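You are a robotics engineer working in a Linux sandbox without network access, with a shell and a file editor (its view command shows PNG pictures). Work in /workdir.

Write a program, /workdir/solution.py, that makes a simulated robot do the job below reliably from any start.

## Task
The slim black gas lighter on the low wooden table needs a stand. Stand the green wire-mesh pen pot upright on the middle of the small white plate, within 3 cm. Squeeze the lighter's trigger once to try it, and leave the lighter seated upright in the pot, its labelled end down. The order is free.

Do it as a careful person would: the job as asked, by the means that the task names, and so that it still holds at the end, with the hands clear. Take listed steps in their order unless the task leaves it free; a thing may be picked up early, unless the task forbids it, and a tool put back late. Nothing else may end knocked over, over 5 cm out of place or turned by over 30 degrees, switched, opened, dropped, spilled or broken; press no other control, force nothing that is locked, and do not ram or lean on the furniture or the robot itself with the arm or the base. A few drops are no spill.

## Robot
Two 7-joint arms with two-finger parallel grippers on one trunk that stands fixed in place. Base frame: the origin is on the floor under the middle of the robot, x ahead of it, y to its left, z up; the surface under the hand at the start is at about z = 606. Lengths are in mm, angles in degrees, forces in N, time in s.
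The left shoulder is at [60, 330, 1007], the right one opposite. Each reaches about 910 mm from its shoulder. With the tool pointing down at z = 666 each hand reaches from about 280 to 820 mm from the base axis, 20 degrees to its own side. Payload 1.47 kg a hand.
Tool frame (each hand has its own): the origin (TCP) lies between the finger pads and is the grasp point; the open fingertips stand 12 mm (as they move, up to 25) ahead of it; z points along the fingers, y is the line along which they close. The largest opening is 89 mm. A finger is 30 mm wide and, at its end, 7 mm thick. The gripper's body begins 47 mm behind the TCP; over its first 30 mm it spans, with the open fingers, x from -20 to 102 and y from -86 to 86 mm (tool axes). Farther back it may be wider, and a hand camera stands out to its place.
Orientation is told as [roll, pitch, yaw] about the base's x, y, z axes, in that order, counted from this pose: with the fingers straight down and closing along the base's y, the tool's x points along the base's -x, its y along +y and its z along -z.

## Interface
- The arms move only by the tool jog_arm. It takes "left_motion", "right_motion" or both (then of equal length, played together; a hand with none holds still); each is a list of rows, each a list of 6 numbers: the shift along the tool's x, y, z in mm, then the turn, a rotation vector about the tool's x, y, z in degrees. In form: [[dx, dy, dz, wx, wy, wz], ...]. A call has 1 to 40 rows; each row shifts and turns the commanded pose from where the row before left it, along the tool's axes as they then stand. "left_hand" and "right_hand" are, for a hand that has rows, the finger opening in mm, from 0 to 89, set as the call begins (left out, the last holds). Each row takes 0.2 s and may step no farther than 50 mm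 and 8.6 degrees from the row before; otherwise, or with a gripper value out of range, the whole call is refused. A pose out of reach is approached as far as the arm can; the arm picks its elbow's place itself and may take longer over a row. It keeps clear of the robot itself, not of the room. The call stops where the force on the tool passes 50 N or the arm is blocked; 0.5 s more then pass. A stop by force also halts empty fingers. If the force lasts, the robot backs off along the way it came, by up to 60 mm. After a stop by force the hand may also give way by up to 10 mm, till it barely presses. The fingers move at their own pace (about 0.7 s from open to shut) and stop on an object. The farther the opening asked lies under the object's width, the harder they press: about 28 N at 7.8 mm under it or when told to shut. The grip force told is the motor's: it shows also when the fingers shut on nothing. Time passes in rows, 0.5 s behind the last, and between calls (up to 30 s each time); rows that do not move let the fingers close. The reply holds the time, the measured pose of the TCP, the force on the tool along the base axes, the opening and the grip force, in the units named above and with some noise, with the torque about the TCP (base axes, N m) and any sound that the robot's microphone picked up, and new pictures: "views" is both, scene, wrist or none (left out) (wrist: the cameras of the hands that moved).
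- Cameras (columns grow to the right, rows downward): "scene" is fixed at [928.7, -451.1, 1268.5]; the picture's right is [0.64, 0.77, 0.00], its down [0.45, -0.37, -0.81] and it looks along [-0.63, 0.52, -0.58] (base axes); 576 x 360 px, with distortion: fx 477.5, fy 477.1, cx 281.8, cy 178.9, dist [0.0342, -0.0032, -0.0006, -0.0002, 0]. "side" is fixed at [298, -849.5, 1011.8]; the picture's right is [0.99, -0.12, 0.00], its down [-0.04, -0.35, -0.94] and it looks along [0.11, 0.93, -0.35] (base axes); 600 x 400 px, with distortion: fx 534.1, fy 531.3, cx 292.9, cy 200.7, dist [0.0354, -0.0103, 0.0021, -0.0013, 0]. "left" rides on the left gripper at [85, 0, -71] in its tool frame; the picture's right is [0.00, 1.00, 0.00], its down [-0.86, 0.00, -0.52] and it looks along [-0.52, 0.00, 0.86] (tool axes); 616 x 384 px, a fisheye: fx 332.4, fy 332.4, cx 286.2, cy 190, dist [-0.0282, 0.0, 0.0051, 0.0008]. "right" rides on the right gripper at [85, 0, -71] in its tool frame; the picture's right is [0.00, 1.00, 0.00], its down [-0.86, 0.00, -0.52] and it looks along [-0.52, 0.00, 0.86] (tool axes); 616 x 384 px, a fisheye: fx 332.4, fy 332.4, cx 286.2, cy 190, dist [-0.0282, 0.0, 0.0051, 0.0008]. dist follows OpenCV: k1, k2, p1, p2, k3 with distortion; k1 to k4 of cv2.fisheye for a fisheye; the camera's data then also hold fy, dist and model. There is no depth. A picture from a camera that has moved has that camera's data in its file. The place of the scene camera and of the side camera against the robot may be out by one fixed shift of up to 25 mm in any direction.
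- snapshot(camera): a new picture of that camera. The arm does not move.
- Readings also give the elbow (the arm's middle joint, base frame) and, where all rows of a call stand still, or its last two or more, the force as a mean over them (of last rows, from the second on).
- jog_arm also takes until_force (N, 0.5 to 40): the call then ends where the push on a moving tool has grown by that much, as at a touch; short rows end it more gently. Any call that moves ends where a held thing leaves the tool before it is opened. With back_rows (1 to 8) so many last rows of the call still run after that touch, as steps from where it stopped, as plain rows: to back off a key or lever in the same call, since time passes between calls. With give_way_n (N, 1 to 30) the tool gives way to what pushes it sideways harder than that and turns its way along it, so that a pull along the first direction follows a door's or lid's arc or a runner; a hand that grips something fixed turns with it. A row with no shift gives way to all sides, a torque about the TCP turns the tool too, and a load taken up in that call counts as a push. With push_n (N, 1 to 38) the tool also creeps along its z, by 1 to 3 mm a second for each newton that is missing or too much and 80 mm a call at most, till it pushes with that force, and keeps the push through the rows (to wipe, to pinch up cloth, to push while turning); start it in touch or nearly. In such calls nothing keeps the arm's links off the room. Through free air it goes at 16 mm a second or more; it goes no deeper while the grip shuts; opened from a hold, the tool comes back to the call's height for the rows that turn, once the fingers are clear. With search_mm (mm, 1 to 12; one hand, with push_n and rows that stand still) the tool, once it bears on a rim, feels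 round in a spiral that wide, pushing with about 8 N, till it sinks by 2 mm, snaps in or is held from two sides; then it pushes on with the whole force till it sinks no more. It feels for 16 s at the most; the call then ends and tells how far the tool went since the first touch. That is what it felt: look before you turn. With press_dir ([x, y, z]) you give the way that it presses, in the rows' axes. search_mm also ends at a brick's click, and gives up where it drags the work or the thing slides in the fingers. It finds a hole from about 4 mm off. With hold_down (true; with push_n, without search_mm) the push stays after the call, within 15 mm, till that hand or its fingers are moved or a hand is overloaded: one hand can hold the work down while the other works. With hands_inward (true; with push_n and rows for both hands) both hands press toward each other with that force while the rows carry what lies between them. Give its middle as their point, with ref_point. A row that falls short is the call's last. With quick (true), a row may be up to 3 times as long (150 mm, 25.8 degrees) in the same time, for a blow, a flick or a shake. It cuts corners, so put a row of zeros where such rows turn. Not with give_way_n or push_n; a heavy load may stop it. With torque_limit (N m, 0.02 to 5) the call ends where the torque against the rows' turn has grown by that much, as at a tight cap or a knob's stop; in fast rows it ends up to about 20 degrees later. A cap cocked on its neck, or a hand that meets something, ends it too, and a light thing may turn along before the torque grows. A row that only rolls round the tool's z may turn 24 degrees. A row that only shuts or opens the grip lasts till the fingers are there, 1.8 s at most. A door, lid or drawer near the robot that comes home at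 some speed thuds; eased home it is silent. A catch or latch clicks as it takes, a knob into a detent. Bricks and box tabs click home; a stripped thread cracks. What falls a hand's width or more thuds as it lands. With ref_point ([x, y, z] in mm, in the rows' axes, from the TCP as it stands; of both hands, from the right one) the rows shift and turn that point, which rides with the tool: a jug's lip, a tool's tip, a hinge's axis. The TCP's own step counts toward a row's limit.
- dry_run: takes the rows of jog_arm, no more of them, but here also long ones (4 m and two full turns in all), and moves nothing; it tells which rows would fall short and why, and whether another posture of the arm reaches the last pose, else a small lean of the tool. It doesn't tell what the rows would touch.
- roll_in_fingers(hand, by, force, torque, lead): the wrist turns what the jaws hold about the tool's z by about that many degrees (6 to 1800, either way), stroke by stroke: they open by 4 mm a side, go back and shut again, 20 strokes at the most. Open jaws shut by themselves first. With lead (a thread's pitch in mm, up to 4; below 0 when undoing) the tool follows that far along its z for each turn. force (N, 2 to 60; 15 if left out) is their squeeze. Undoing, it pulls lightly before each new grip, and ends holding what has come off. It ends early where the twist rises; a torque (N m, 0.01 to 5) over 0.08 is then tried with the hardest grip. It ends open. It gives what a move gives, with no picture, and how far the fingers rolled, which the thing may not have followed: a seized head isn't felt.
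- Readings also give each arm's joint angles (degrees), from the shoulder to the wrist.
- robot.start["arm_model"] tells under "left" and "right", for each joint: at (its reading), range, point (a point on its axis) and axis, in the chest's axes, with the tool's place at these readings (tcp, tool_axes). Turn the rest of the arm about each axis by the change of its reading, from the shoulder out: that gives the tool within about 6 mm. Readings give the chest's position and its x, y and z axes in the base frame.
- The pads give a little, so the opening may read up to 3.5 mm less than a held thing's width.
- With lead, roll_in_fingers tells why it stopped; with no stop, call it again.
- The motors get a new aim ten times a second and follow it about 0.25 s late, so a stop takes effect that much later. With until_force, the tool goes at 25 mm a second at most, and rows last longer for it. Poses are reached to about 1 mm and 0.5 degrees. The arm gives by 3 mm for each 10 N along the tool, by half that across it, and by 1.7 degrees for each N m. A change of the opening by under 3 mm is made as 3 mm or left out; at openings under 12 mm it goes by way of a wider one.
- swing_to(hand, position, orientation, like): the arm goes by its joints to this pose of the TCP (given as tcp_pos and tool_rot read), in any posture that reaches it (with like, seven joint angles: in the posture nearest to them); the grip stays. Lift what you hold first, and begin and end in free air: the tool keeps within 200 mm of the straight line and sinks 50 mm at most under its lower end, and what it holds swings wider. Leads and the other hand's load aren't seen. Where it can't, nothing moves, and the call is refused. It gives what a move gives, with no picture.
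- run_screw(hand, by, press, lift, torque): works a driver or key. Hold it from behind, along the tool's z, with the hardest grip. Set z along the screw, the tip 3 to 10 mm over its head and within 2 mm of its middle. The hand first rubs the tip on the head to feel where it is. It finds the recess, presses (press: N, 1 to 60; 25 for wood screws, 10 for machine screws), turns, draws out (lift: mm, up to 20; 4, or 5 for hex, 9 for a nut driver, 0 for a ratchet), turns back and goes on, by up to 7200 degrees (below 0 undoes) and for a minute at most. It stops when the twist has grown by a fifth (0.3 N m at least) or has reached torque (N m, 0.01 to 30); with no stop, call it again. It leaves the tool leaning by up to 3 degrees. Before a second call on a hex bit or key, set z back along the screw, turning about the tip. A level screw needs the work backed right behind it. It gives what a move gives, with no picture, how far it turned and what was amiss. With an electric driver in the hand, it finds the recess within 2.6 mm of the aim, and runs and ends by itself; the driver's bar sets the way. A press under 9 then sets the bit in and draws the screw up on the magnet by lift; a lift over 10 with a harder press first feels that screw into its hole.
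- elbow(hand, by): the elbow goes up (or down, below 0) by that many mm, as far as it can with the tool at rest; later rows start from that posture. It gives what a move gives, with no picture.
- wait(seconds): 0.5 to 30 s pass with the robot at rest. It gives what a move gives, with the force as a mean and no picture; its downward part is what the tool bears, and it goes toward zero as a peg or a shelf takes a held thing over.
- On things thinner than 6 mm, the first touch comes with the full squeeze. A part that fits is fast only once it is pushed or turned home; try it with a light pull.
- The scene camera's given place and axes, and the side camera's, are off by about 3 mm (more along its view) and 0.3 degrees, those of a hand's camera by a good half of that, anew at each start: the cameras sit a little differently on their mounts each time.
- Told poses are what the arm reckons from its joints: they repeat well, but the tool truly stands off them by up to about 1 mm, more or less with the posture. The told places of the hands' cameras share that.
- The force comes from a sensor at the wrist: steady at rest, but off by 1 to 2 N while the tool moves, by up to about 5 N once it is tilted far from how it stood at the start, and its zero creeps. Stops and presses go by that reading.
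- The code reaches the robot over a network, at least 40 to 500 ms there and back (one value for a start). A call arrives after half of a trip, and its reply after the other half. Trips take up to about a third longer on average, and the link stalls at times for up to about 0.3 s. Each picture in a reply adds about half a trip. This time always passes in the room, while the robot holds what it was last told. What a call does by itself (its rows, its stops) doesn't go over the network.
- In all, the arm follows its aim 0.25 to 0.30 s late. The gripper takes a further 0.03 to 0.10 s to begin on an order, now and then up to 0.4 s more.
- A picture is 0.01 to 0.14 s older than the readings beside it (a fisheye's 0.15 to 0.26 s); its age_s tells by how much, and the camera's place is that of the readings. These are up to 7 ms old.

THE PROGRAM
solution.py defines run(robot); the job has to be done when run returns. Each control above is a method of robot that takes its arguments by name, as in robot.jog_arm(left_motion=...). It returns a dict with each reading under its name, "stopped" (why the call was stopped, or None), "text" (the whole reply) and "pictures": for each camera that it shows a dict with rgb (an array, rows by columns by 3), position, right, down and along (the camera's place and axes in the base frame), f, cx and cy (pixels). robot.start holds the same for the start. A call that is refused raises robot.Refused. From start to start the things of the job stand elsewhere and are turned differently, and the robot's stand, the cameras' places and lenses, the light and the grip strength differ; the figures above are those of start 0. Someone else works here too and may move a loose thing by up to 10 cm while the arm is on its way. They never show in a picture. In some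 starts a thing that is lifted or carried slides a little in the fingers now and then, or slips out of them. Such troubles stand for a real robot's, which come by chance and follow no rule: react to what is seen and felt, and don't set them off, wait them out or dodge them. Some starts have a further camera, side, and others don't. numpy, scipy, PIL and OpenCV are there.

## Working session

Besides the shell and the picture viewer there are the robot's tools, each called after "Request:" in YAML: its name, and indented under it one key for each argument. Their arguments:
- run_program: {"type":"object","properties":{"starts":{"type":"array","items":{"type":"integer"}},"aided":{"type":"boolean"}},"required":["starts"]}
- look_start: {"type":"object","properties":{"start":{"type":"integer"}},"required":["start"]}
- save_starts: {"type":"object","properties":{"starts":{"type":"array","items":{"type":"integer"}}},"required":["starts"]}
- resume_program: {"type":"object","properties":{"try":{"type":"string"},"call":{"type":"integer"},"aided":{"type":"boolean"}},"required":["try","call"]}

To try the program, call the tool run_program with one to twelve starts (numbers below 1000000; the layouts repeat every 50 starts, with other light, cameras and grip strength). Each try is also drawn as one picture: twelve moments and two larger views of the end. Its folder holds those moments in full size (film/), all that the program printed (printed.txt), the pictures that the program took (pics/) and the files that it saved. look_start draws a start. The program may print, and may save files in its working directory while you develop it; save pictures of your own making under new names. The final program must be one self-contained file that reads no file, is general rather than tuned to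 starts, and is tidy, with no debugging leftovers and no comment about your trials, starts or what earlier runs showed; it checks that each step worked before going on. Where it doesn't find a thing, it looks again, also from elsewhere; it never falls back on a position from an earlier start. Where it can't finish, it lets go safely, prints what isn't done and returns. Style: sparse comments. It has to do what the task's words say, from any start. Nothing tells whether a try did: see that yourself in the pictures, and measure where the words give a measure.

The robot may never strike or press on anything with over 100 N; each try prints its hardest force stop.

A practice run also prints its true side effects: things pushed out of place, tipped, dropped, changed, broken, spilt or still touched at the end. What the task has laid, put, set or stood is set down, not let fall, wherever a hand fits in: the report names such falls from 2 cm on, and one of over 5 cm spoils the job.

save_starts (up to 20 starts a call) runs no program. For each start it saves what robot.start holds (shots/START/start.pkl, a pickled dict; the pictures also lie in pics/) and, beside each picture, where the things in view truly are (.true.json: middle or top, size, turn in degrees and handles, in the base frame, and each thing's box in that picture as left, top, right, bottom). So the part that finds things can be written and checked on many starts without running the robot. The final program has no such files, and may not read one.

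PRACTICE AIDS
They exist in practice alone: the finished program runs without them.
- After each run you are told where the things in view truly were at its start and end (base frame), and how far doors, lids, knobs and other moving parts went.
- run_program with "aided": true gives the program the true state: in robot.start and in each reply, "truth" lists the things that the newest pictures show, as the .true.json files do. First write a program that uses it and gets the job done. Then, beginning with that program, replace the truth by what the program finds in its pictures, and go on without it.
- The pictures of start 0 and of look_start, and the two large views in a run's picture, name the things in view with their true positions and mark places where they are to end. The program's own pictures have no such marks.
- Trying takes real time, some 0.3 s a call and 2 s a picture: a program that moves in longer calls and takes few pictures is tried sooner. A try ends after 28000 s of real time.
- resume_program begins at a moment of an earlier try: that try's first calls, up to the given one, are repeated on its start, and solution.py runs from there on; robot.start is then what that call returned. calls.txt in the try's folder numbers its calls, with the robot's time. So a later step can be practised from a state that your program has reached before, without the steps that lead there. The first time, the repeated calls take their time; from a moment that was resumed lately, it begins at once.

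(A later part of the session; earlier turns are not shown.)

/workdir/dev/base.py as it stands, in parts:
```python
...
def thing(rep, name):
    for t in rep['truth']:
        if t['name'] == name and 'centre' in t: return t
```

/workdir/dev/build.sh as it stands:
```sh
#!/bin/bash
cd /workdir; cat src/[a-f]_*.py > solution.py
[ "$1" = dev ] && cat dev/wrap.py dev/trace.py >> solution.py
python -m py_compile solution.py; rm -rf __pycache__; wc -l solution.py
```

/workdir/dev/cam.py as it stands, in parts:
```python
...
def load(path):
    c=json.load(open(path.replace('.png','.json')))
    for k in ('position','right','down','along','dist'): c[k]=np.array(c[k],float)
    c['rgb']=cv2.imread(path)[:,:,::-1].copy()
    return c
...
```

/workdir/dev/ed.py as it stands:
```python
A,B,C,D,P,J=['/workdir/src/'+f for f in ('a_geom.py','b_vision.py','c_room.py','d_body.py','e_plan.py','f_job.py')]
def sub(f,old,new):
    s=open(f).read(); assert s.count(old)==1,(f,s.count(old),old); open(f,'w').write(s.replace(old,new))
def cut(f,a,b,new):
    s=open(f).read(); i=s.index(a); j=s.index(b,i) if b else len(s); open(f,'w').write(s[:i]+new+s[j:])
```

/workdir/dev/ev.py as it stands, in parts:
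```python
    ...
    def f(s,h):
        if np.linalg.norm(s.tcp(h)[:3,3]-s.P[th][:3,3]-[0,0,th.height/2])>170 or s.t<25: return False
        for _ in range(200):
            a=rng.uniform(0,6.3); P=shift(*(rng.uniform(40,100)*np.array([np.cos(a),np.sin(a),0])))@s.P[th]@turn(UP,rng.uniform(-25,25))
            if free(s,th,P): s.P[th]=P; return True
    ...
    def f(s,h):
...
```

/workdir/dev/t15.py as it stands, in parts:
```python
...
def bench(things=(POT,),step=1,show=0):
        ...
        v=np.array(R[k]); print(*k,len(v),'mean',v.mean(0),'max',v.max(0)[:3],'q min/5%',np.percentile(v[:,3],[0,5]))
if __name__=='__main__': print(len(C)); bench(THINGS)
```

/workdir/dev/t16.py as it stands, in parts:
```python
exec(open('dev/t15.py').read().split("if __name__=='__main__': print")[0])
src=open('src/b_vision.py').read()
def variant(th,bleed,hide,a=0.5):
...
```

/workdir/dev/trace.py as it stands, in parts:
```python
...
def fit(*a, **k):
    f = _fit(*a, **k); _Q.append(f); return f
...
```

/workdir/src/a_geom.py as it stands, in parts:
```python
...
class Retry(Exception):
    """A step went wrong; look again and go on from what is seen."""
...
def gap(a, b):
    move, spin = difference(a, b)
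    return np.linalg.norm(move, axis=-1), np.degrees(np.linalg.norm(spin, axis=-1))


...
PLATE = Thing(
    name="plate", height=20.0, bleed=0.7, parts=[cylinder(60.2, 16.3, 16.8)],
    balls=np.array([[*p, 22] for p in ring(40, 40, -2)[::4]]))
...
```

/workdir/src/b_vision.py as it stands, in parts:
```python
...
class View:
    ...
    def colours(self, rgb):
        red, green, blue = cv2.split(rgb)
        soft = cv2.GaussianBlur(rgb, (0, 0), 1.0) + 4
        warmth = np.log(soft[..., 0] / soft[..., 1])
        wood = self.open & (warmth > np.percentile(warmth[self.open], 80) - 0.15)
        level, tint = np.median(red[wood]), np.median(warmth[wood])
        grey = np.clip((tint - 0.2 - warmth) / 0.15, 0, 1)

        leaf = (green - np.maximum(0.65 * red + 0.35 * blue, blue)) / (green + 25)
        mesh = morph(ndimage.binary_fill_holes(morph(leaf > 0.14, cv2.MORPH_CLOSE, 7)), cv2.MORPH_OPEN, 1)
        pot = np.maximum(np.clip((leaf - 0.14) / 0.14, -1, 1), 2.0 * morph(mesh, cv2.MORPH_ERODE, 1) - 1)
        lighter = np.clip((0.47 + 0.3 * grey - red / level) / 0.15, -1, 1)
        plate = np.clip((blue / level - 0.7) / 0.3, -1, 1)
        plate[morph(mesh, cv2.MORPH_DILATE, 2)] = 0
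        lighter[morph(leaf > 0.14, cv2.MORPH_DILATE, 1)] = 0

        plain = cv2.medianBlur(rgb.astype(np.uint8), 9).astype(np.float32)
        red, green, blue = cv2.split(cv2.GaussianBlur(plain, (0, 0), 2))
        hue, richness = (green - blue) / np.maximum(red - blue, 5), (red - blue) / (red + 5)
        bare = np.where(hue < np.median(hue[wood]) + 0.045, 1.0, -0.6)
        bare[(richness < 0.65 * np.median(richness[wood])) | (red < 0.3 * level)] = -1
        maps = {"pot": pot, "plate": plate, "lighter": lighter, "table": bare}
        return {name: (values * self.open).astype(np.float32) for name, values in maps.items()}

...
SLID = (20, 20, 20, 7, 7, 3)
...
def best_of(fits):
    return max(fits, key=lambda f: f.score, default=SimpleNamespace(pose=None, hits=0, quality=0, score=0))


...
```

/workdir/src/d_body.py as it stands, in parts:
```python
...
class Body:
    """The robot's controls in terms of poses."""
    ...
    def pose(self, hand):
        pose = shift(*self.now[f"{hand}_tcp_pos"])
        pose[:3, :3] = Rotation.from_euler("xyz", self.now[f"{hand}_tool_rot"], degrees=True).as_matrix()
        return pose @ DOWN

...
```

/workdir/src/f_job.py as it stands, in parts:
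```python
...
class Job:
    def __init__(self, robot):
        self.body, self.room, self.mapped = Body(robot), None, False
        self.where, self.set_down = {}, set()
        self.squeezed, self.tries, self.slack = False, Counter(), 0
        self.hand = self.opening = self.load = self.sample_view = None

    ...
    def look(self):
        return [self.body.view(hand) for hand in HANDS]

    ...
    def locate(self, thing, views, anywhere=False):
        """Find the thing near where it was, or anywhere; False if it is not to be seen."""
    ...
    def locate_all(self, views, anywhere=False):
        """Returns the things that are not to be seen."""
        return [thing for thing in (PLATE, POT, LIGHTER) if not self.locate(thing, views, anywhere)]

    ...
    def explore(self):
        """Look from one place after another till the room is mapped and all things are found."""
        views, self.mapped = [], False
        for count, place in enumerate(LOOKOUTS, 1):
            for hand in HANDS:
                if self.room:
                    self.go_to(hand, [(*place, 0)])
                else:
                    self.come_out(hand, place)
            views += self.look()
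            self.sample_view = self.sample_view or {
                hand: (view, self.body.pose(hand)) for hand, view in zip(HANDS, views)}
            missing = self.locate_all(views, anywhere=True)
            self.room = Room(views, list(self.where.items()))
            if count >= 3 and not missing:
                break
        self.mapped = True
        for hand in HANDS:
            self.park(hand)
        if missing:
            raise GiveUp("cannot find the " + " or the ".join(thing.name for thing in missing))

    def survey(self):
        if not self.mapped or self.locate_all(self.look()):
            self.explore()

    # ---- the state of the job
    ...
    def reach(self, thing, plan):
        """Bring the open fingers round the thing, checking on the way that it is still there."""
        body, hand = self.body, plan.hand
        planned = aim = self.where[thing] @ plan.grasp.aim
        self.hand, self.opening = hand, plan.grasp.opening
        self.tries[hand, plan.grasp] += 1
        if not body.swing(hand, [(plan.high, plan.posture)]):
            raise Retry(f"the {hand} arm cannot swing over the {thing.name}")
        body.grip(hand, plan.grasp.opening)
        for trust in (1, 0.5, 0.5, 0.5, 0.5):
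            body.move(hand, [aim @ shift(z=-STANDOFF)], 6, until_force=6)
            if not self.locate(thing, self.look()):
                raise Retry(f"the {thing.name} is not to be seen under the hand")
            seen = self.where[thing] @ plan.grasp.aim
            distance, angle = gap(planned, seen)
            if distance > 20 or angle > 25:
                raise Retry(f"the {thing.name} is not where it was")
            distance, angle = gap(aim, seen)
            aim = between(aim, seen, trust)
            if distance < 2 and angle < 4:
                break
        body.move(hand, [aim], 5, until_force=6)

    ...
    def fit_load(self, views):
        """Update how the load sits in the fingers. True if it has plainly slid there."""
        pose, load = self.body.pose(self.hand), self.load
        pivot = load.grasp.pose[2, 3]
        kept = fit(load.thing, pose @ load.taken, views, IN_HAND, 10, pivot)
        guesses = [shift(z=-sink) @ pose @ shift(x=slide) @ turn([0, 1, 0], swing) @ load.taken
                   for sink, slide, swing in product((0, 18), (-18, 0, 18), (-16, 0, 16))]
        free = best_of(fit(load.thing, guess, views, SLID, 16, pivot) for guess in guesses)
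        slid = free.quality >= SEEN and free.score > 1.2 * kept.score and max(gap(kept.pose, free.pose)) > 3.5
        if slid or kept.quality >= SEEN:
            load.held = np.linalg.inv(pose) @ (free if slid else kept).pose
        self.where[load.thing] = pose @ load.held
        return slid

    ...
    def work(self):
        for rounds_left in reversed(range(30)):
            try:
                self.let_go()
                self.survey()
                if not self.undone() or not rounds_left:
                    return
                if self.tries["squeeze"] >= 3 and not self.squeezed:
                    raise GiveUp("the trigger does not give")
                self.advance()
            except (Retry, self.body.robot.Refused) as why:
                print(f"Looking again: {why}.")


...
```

View /workdir/v/a.png

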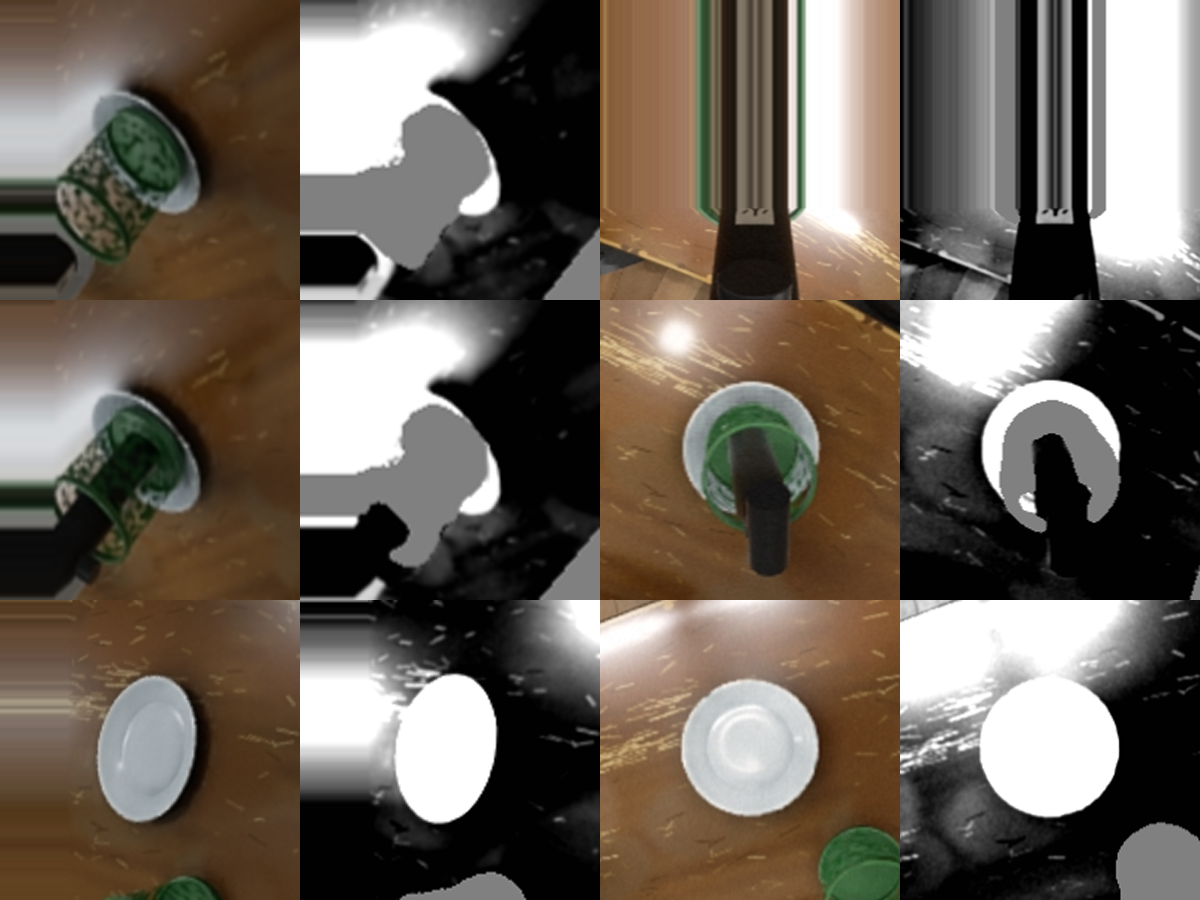

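```bash
cd /workdir && rm /tmp/pairs.pkl && cat > dev/t23.py <<'E'
exec(open('dev/t15.py').read().split("if __name__=='__main__': print")[0])
src=open('src/b_vision.py').read()
for a in sys.argv[1:]:
    th,bleed=eval(a); print('==',a)
    exec(src.replace("plate = np.clip((blue / level - 0.7) / 0.3, -1, 1)",f"plate = np.clip(np.minimum((blue / level - 0.7) / 0.3, (tint - {th} - warmth) / 0.1), -1, 1)"),globals()); PLATE.bleed=bleed; bench((PLATE,),2)
E
(python dev/t23.py -9,0.7 0.2,0.3 0.24,0.0 0.16,0.5 > /tmp/a.txt 2>&1 & python dev/t14.py runs/01[89]_* runs/020_* > /tmp/b.txt 2>&1; wait); cat /tmp/a.txt; tail -12 /tmp/b.txt
```

```text
== -9,0.7
plate close free 45 mean [  2.26   0.07   0.02   0.78 122.82] max [5.33 0.5  0.07] q min/5% [0.  0.5]
plate close inpot 62 mean [ 2.46  0.04  0.01  0.69 86.94] max [8.32 0.16 0.05] q min/5% [0.26 0.5 ]
plate close on 121 mean [  2.2    0.05   0.01   0.78 103.5 ] max [7.24 0.22 0.03] q min/5% [0.26 0.51]
plate far free 59 mean [  1.96   0.09   0.02   0.81 185.26] max [5.2  0.39 0.05] q min/5% [0.   0.55]
plate far inpot 36 mean [  2.3    0.06   0.01   0.77 132.93] max [4.22 0.16 0.02] q min/5% [0.44 0.46]
plate far on 37 mean [  2.54   0.06   0.01   0.84 131.68] max [4.9  0.2  0.02] q min/5% [0.6  0.64]
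== 0.2,0.3
plate close free 45 mean [  2.24   0.09   0.03   0.79 124.23] max [5.58 0.49 0.07] q min/5% [0.   0.53]
plate close inpot 62 mean [ 2.52  0.04  0.01  0.69 87.66] max [7.85 0.13 0.04] q min/5% [0.38 0.47]
plate close on 121 mean [  2.24   0.06   0.01   0.79 104.75] max [7.77 0.22 0.04] q min/5% [0.38 0.54]
plate far free 59 mean [  1.99   0.13   0.03   0.81 184.42] max [5.42 0.35 0.05] q min/5% [0.   0.55]
plate far inpot 36 mean [  2.53   0.06   0.01   0.78 135.75] max [4.89 0.17 0.02] q min/5% [0.48 0.52]
plate far on 37 mean [  2.61   0.06   0.01   0.83 132.38] max [4.85 0.2  0.02] q min/5% [0.61 0.67]
== 0.24,0.0
plate close free 45 mean [  2.24   0.09   0.03   0.8  125.1 ] max [5.6  0.46 0.07] q min/5% [0.   0.56]
plate close inpot 62 mean [ 2.55  0.05  0.01  0.69 88.11] max [7.95 0.15 0.04] q min/5% [0.38 0.49]
plate close on 121 mean [  2.25   0.06   0.01   0.79 105.49] max [7.9  0.24 0.05] q min/5% [0.42 0.59]
plate far free 59 mean [  1.97   0.13   0.03   0.81 183.44] max [5.44 0.33 0.05] q min/5% [0.   0.56]
plate far inpot 36 mean [  2.59   0.06   0.01   0.79 137.11] max [5.22 0.18 0.02] q min/5% [0.51 0.57]
plate far on 37 mean [  2.58   0.07   0.01   0.84 133.83] max [4.82 0.21 0.02] q min/5% [0.62 0.69]
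== 0.16,0.5
plate close free 45 mean [  2.24   0.08   0.02   0.78 123.02] max [5.47 0.5  0.07] q min/5% [0.   0.51]
plate close inpot 62 mean [ 2.47  0.04  0.01  0.69 86.62] max [7.66 0.13 0.04] q min/5% [0.34 0.44]
plate close on 121 mean [  2.21   0.05   0.01   0.78 103.86] max [7.52 0.22 0.03] q min/5% [0.31 0.52]
plate far free 59 mean [  1.97   0.11   0.02   0.81 184.7 ] max [5.4  0.37 0.05] q min/5% [0.   0.55]
plate far inpot 36 mean [  2.42   0.06   0.01   0.77 134.06] max [4.62 0.17 0.02] q min/5% [0.46 0.48]
plate far on 37 mean [  2.58   0.06   0.01   0.83 131.22] max [4.83 0.18 0.02] q min/5% [0.59 0.63]
rim 19
[[1.1 1.3 0.1 0.  7.2 2.2 5.1 0.5 0.  4.9]
 [1.6 0.9 0.4 0.  7.4 4.7 2.2 1.3 0.  6.1]
 [0.8 0.8 0.3 0.  7.6 2.4 2.  0.7 0.  6.1]]
nozzle 30
[[1.9 1.5 0.6 2.7 7.5 5.2 5.1 2.9 9.4 5.2]
 [2.  1.1 0.6 1.1 7.4 4.3 3.  2.1 4.  6.2]
 [1.6 0.9 0.5 0.9 7.7 4.8 3.2 2.2 3.9 6.2]]
trigger 26
[[ 1.   1.7  1.4  1.1  7.3  3.5  5.3  3.3  3.1  5.4]
 [ 2.5  1.6  2.   3.6  6.7  5.5  7.1  7.3 14.4  5.5]
 [ 1.8  1.4  1.3  1.3  7.2  4.2  3.4  6.9  5.1  6.4]]
```

```bash
cd /workdir && python - <<'E'
exec(open('dev/ed.py').read())
sub(J,"self.body, self.room, self.mapped = Body(robot), None, False","self.body, self.room, self.mapped, self.overview = Body(robot), None, False, []")
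sub(J,"""        self.mapped = True
""","""        self.mapped, self.overview = True, views[-4:]
""")
sub(J,"""        if not self.mapped or self.locate_all(self.look()):
            self.explore()
""","""        if self.mapped:
            self.overview = self.look()
        if not self.mapped or self.locate_all(self.overview):
            self.explore()

    def look_closely(self, thing, surveyed):
        \"\"\"Find the thing under the hand. If it has not moved, the earlier pictures help with its depth.\"\"\"
        views = self.look()
        if not self.locate(thing, views):
            raise Retry(f"the {thing.name} is not to be seen under the hand")
        distance, angle = gap(surveyed, self.where[thing])
        if distance < 12 and angle < 20:
            self.locate(thing, views + self.overview)
        return self.where[thing]
""")
sub(J,"""        body, hand = self.body, plan.hand
        planned = aim = self.where[thing] @ plan.grasp.aim
""","""        body, hand, surveyed = self.body, plan.hand, self.where[thing]
        planned = aim = surveyed @ plan.grasp.aim
""")
sub(J,"""            if not self.locate(thing, self.look()):
                raise Retry(f"the {thing.name} is not to be seen under the hand")
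            seen = self.where[thing] @ plan.grasp.aim
""","""            seen = self.look_closely(thing, surveyed) @ plan.grasp.aim
""")
sub(J,"""        free = best_of(fit(load.thing, guess, views, SLID, 16, pivot) for guess in guesses)
""","""        fits = (fit(load.thing, guess, views, SLID, 16, pivot) for guess in guesses)
        free = best_of(f for f in fits if f.pose[2, 3] < kept.pose[2, 3] + 15)
""")
E
dev/build.sh dev; awk 'length>115{print FILENAME": "FNR": "length}' src/*.py; (python dev/ev.py pmove,lmove,dmove,llie 50 55 62 > /tmp/a.txt 2>&1 & python dev/ev.py pdrop,llean,lslide,lmove 53 58 71 > /tmp/b.txt 2>&1; wait); cat /tmp/a.txt /tmp/b.txt | sed 's/Looking again: //g' | cut -c1-220
```

```text
1344 solution.py
Still running in the background as job /tmp/bash_jobs.1000/6f9474577084 (pid 6755).
```

```bash
J=/tmp/bash_jobs.1000/6f9474577084; ls $J; cat $J/rc; cat $J/stdout | tail -40; cat $J/stderr | tail; echo; cat /tmp/a.txt | cut -c1-250 | tail -30; echo; cat /tmp/b.txt | cut -c1-250 | tail -30; ps aux | grep python | head
```

```text
pid
rc
stderr
stdout
waiter
0
1344 solution.py
50 pR15/4 pR15/6 lL30/9 lR52/3 | err 1 2 clicks 1 t148 cpu19 jm5  bin 13@0/b4 beaker 8@0/b17 wall 9@0/b22 pmove the pot is not where it was. OK 
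55 pR15/3 pR0/1 lL30/10 lL62/3 | err 0 2 clicks 1 t141 cpu20 jm11  pmove the pot is not where it was. OK 
62 pR0/1 pR0/2 lL15/18 lR52/3 | err 0 2 clicks 1 t131 cpu20 jm17  pmove the pot is not where it was. OK 
50 pR15/4 lL30/9 lL15/7 lR52/3 | err 0 2 clicks 1 t149 cpu21 jm9  bin 13@0/b4 beaker 8@0/b17 wall 9@0/b22 lmove the lighter is not where it was. OK 
55 pR15/3 lL30/10 lL15/5 lL62/3 | err 1 1 clicks 1 t146 cpu21 jm11  lmove the lighter is not where it was. OK 
62 pR0/1 lL15/18 lL30/23 lR52/3 | err 0 2 clicks 1 t129 cpu20 jm15  cooker 9@81/b26 lmove the lighter is not where it was. OK 
50 pR15/4 lL45/9 lL62/3 | err 0 2 clicks 1 t128 cpu18 jm9  bin 13@0/b4 beaker 8@0/b17 wall 9@0/b22 dmove OK 
55 pR15/3 lL30/10 lR52/6 | err 1 1 clicks 1 t130 cpu19 jm11  dmove OK 
62 pR0/1 lL15/18 lR52/3 | err 0 2 clicks 1 t118 cpu18 jm17  dmove OK 
50 pR15/4 lL30/9 lL15/56 lL0/1 lL62/3 | err 0 1 clicks 1 t268 cpu56 jm0 lJ7@196 bin 13@0/b4 beaker 8@0/b17 wall 9@0/b22 sack -3@160/b14 kettle 20@178/b34 llie the lighter has slipped out of the fingers. no way is free. n
55 pR15/3 lL30/10 lL15/5 lL0/2 lL52/3 | err 1 1 clicks 1 t187 cpu28 jm11  llie the lighter has slipped out of the fingers. OK 
62 pR0/1 lL15/18 lL11/11 lL13/16 lL15/22 lL15/26 | err 0 142 clicks 0 t986 cpu331 jm17  cooker 0@460/b14 llie the lighter has slipped out of the fingers. the lighter is not where it was. the fingers did not shut on the l
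53 pL0/1 pR0/1 lL60/26 lR52/3 | err 0 1 clicks 1 t161 cpu21 jm9  bin 15@94/b1 pdrop the pot has slipped out of the fingers. OK 
58 pR0/4 pR0/1 lL15/2 lL52/4 | err 0 0 clicks 1 t135 cpu19 jm15  pdrop the pot has slipped out of the fingers. OK 
71 pR15/4 pR15/3 lL0/2 lR52/3 | err 0 0 clicks 1 t163 cpu28 jm10  pdrop the pot has slipped out of the fingers. OK 
53 pL0/1 lL60/26 lR41/7 lR44/12 | err 0 1 clicks 1 t168 cpu35 jm9  bin 15@59/b1 llean the lighter has slipped out of the fingers. OK 
58 pR0/4 lL15/2 lR23/1 lL62/3 | err 0 1 clicks 1 t136 cpu23 jm15  llean the lighter has slipped out of the fingers. OK 
71 pR15/4 lR0/2 lR23/2 lR52/4 | err 0 1 clicks 1 t151 cpu27 jm9  llean the lighter has slipped out of the fingers. OK 
53 pL0/1 lL60/26 lR15/2 lL52/4 | err 0 5 clicks 1 t166 cpu27 jm9  bin 15@59/b1 lslide LEAN lighter 4 the lighter has slid in the fingers. OK 
58 pR0/4 lL15/2 lL15/1 lL52/3 | err 0 0 clicks 1 t144 cpu25 jm15  lslide LEAN lighter 4 the lighter has slid in the fingers. OK 
71 pR15/4 lR0/2 lL0/1 lL62/3 | err 0 1 clicks 1 t147 cpu27 jm9  lslide LEAN lighter 2 the lighter has slid in the fingers. OK 
53 pL0/1 lL60/26 lL45/45 lR15/2 lR62/3 | err 0 2 clicks 1 t186 cpu28 jm9  bin -17@78/b4 beaker 20@78/b4 sack 16@96/b26 lmove the lighter is not where it was. OK 
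58 pR0/4 lL15/2 lL45/3 lR52/3 | err 0 2 clicks 1 t136 cpu19 jm6  lmove the lighter is not where it was. OK 
71 pR15/4 lR0/2 lL0/2 lR52/3 | err 0 1 clicks 1 t135 cpu24 jm9  lmove the lighter is not where it was. OK 

50 pR15/4 pR15/6 lL30/9 lR52/3 | err 1 2 clicks 1 t148 cpu19 jm5  bin 13@0/b4 beaker 8@0/b17 wall 9@0/b22 pmove Looking again: the pot is not where it was. OK 
55 pR15/3 pR0/1 lL30/10 lL62/3 | err 0 2 clicks 1 t141 cpu20 jm11  pmove Looking again: the pot is not where it was. OK 
62 pR0/1 pR0/2 lL15/18 lR52/3 | err 0 2 clicks 1 t131 cpu20 jm17  pmove Looking again: the pot is not where it was. OK 
50 pR15/4 lL30/9 lL15/7 lR52/3 | err 0 2 clicks 1 t149 cpu21 jm9  bin 13@0/b4 beaker 8@0/b17 wall 9@0/b22 lmove Looking again: the lighter is not where it was. OK 
55 pR15/3 lL30/10 lL15/5 lL62/3 | err 1 1 clicks 1 t146 cpu21 jm11  lmove Looking again: the lighter is not where it was. OK 
62 pR0/1 lL15/18 lL30/23 lR52/3 | err 0 2 clicks 1 t129 cpu20 jm15  cooker 9@81/b26 lmove Looking again: the lighter is not where it was. OK 
50 pR15/4 lL45/9 lL62/3 | err 0 2 clicks 1 t128 cpu18 jm9  bin 13@0/b4 beaker 8@0/b17 wall 9@0/b22 dmove OK 
55 pR15/3 lL30/10 lR52/6 | err 1 1 clicks 1 t130 cpu19 jm11  dmove OK 
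62 pR0/1 lL15/18 lR52/3 | err 0 2 clicks 1 t118 cpu18 jm17  dmove OK 
50 pR15/4 lL30/9 lL15/56 lL0/1 lL62/3 | err 0 1 clicks 1 t268 cpu56 jm0 lJ7@196 bin 13@0/b4 beaker 8@0/b17 wall 9@0/b22 sack -3@160/b14 kettle 20@178/b34 llie Looking again: the lighter has slipped out of the fingers. Looking again: no way is free. L
55 pR15/3 lL30/10 lL15/5 lL0/2 lL52/3 | err 1 1 clicks 1 t187 cpu28 jm11  llie Looking again: the lighter has slipped out of the fingers. OK 
62 pR0/1 lL15/18 lL11/11 lL13/16 lL15/22 lL15/26 | err 0 142 clicks 0 t986 cpu331 jm17  cooker 0@460/b14 llie Looking again: the lighter has slipped out of the fingers. Looking again: the lighter is not where it was. Looking again: the fingers did no

53 pL0/1 pR0/1 lL60/26 lR52/3 | err 0 1 clicks 1 t161 cpu21 jm9  bin 15@94/b1 pdrop Looking again: the pot has slipped out of the fingers. OK 
58 pR0/4 pR0/1 lL15/2 lL52/4 | err 0 0 clicks 1 t135 cpu19 jm15  pdrop Looking again: the pot has slipped out of the fingers. OK 
71 pR15/4 pR15/3 lL0/2 lR52/3 | err 0 0 clicks 1 t163 cpu28 jm10  pdrop Looking again: the pot has slipped out of the fingers. OK 
53 pL0/1 lL60/26 lR41/7 lR44/12 | err 0 1 clicks 1 t168 cpu35 jm9  bin 15@59/b1 llean Looking again: the lighter has slipped out of the fingers. OK 
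58 pR0/4 lL15/2 lR23/1 lL62/3 | err 0 1 clicks 1 t136 cpu23 jm15  llean Looking again: the lighter has slipped out of the fingers. OK 
71 pR15/4 lR0/2 lR23/2 lR52/4 | err 0 1 clicks 1 t151 cpu27 jm9  llean Looking again: the lighter has slipped out of the fingers. OK 
53 pL0/1 lL60/26 lR15/2 lL52/4 | err 0 5 clicks 1 t166 cpu27 jm9  bin 15@59/b1 lslide LEAN lighter 4 Looking again: the lighter has slid in the fingers. OK 
58 pR0/4 lL15/2 lL15/1 lL52/3 | err 0 0 clicks 1 t144 cpu25 jm15  lslide LEAN lighter 4 Looking again: the lighter has slid in the fingers. OK 
71 pR15/4 lR0/2 lL0/1 lL62/3 | err 0 1 clicks 1 t147 cpu27 jm9  lslide LEAN lighter 2 Looking again: the lighter has slid in the fingers. OK 
53 pL0/1 lL60/26 lL45/45 lR15/2 lR62/3 | err 0 2 clicks 1 t186 cpu28 jm9  bin -17@78/b4 beaker 20@78/b4 sack 16@96/b26 lmove Looking again: the lighter is not where it was. OK 
58 pR0/4 lL15/2 lL45/3 lR52/3 | err 0 2 clicks 1 t136 cpu19 jm6  lmove Looking again: the lighter is not where it was. OK 
71 pR15/4 lR0/2 lL0/2 lR52/3 | err 0 1 clicks 1 t135 cpu24 jm9  lmove Looking again: the lighter is not where it was. OK 
agent     6803  0.0  0.0   4320  2652 ?        S    10:53   0:00 grep python
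```

```bash
cd /workdir; ls; cat dev/build.sh; wc -l src/*
```

```text
dev
pics
runs
shots
solution.py
src
start0
v
#!/bin/bash
cd /workdir; cat src/[a-f]_*.py > solution.py
[ "$1" = dev ] && cat dev/wrap.py dev/trace.py >> solution.py
python -m py_compile solution.py; rm -rf __pycache__; wc -l solution.py
  230 src/a_geom.py
  267 src/b_vision.py
   51 src/c_room.py
   72 src/d_body.py
  198 src/e_plan.py
  462 src/f_job.py
 1280 total
```

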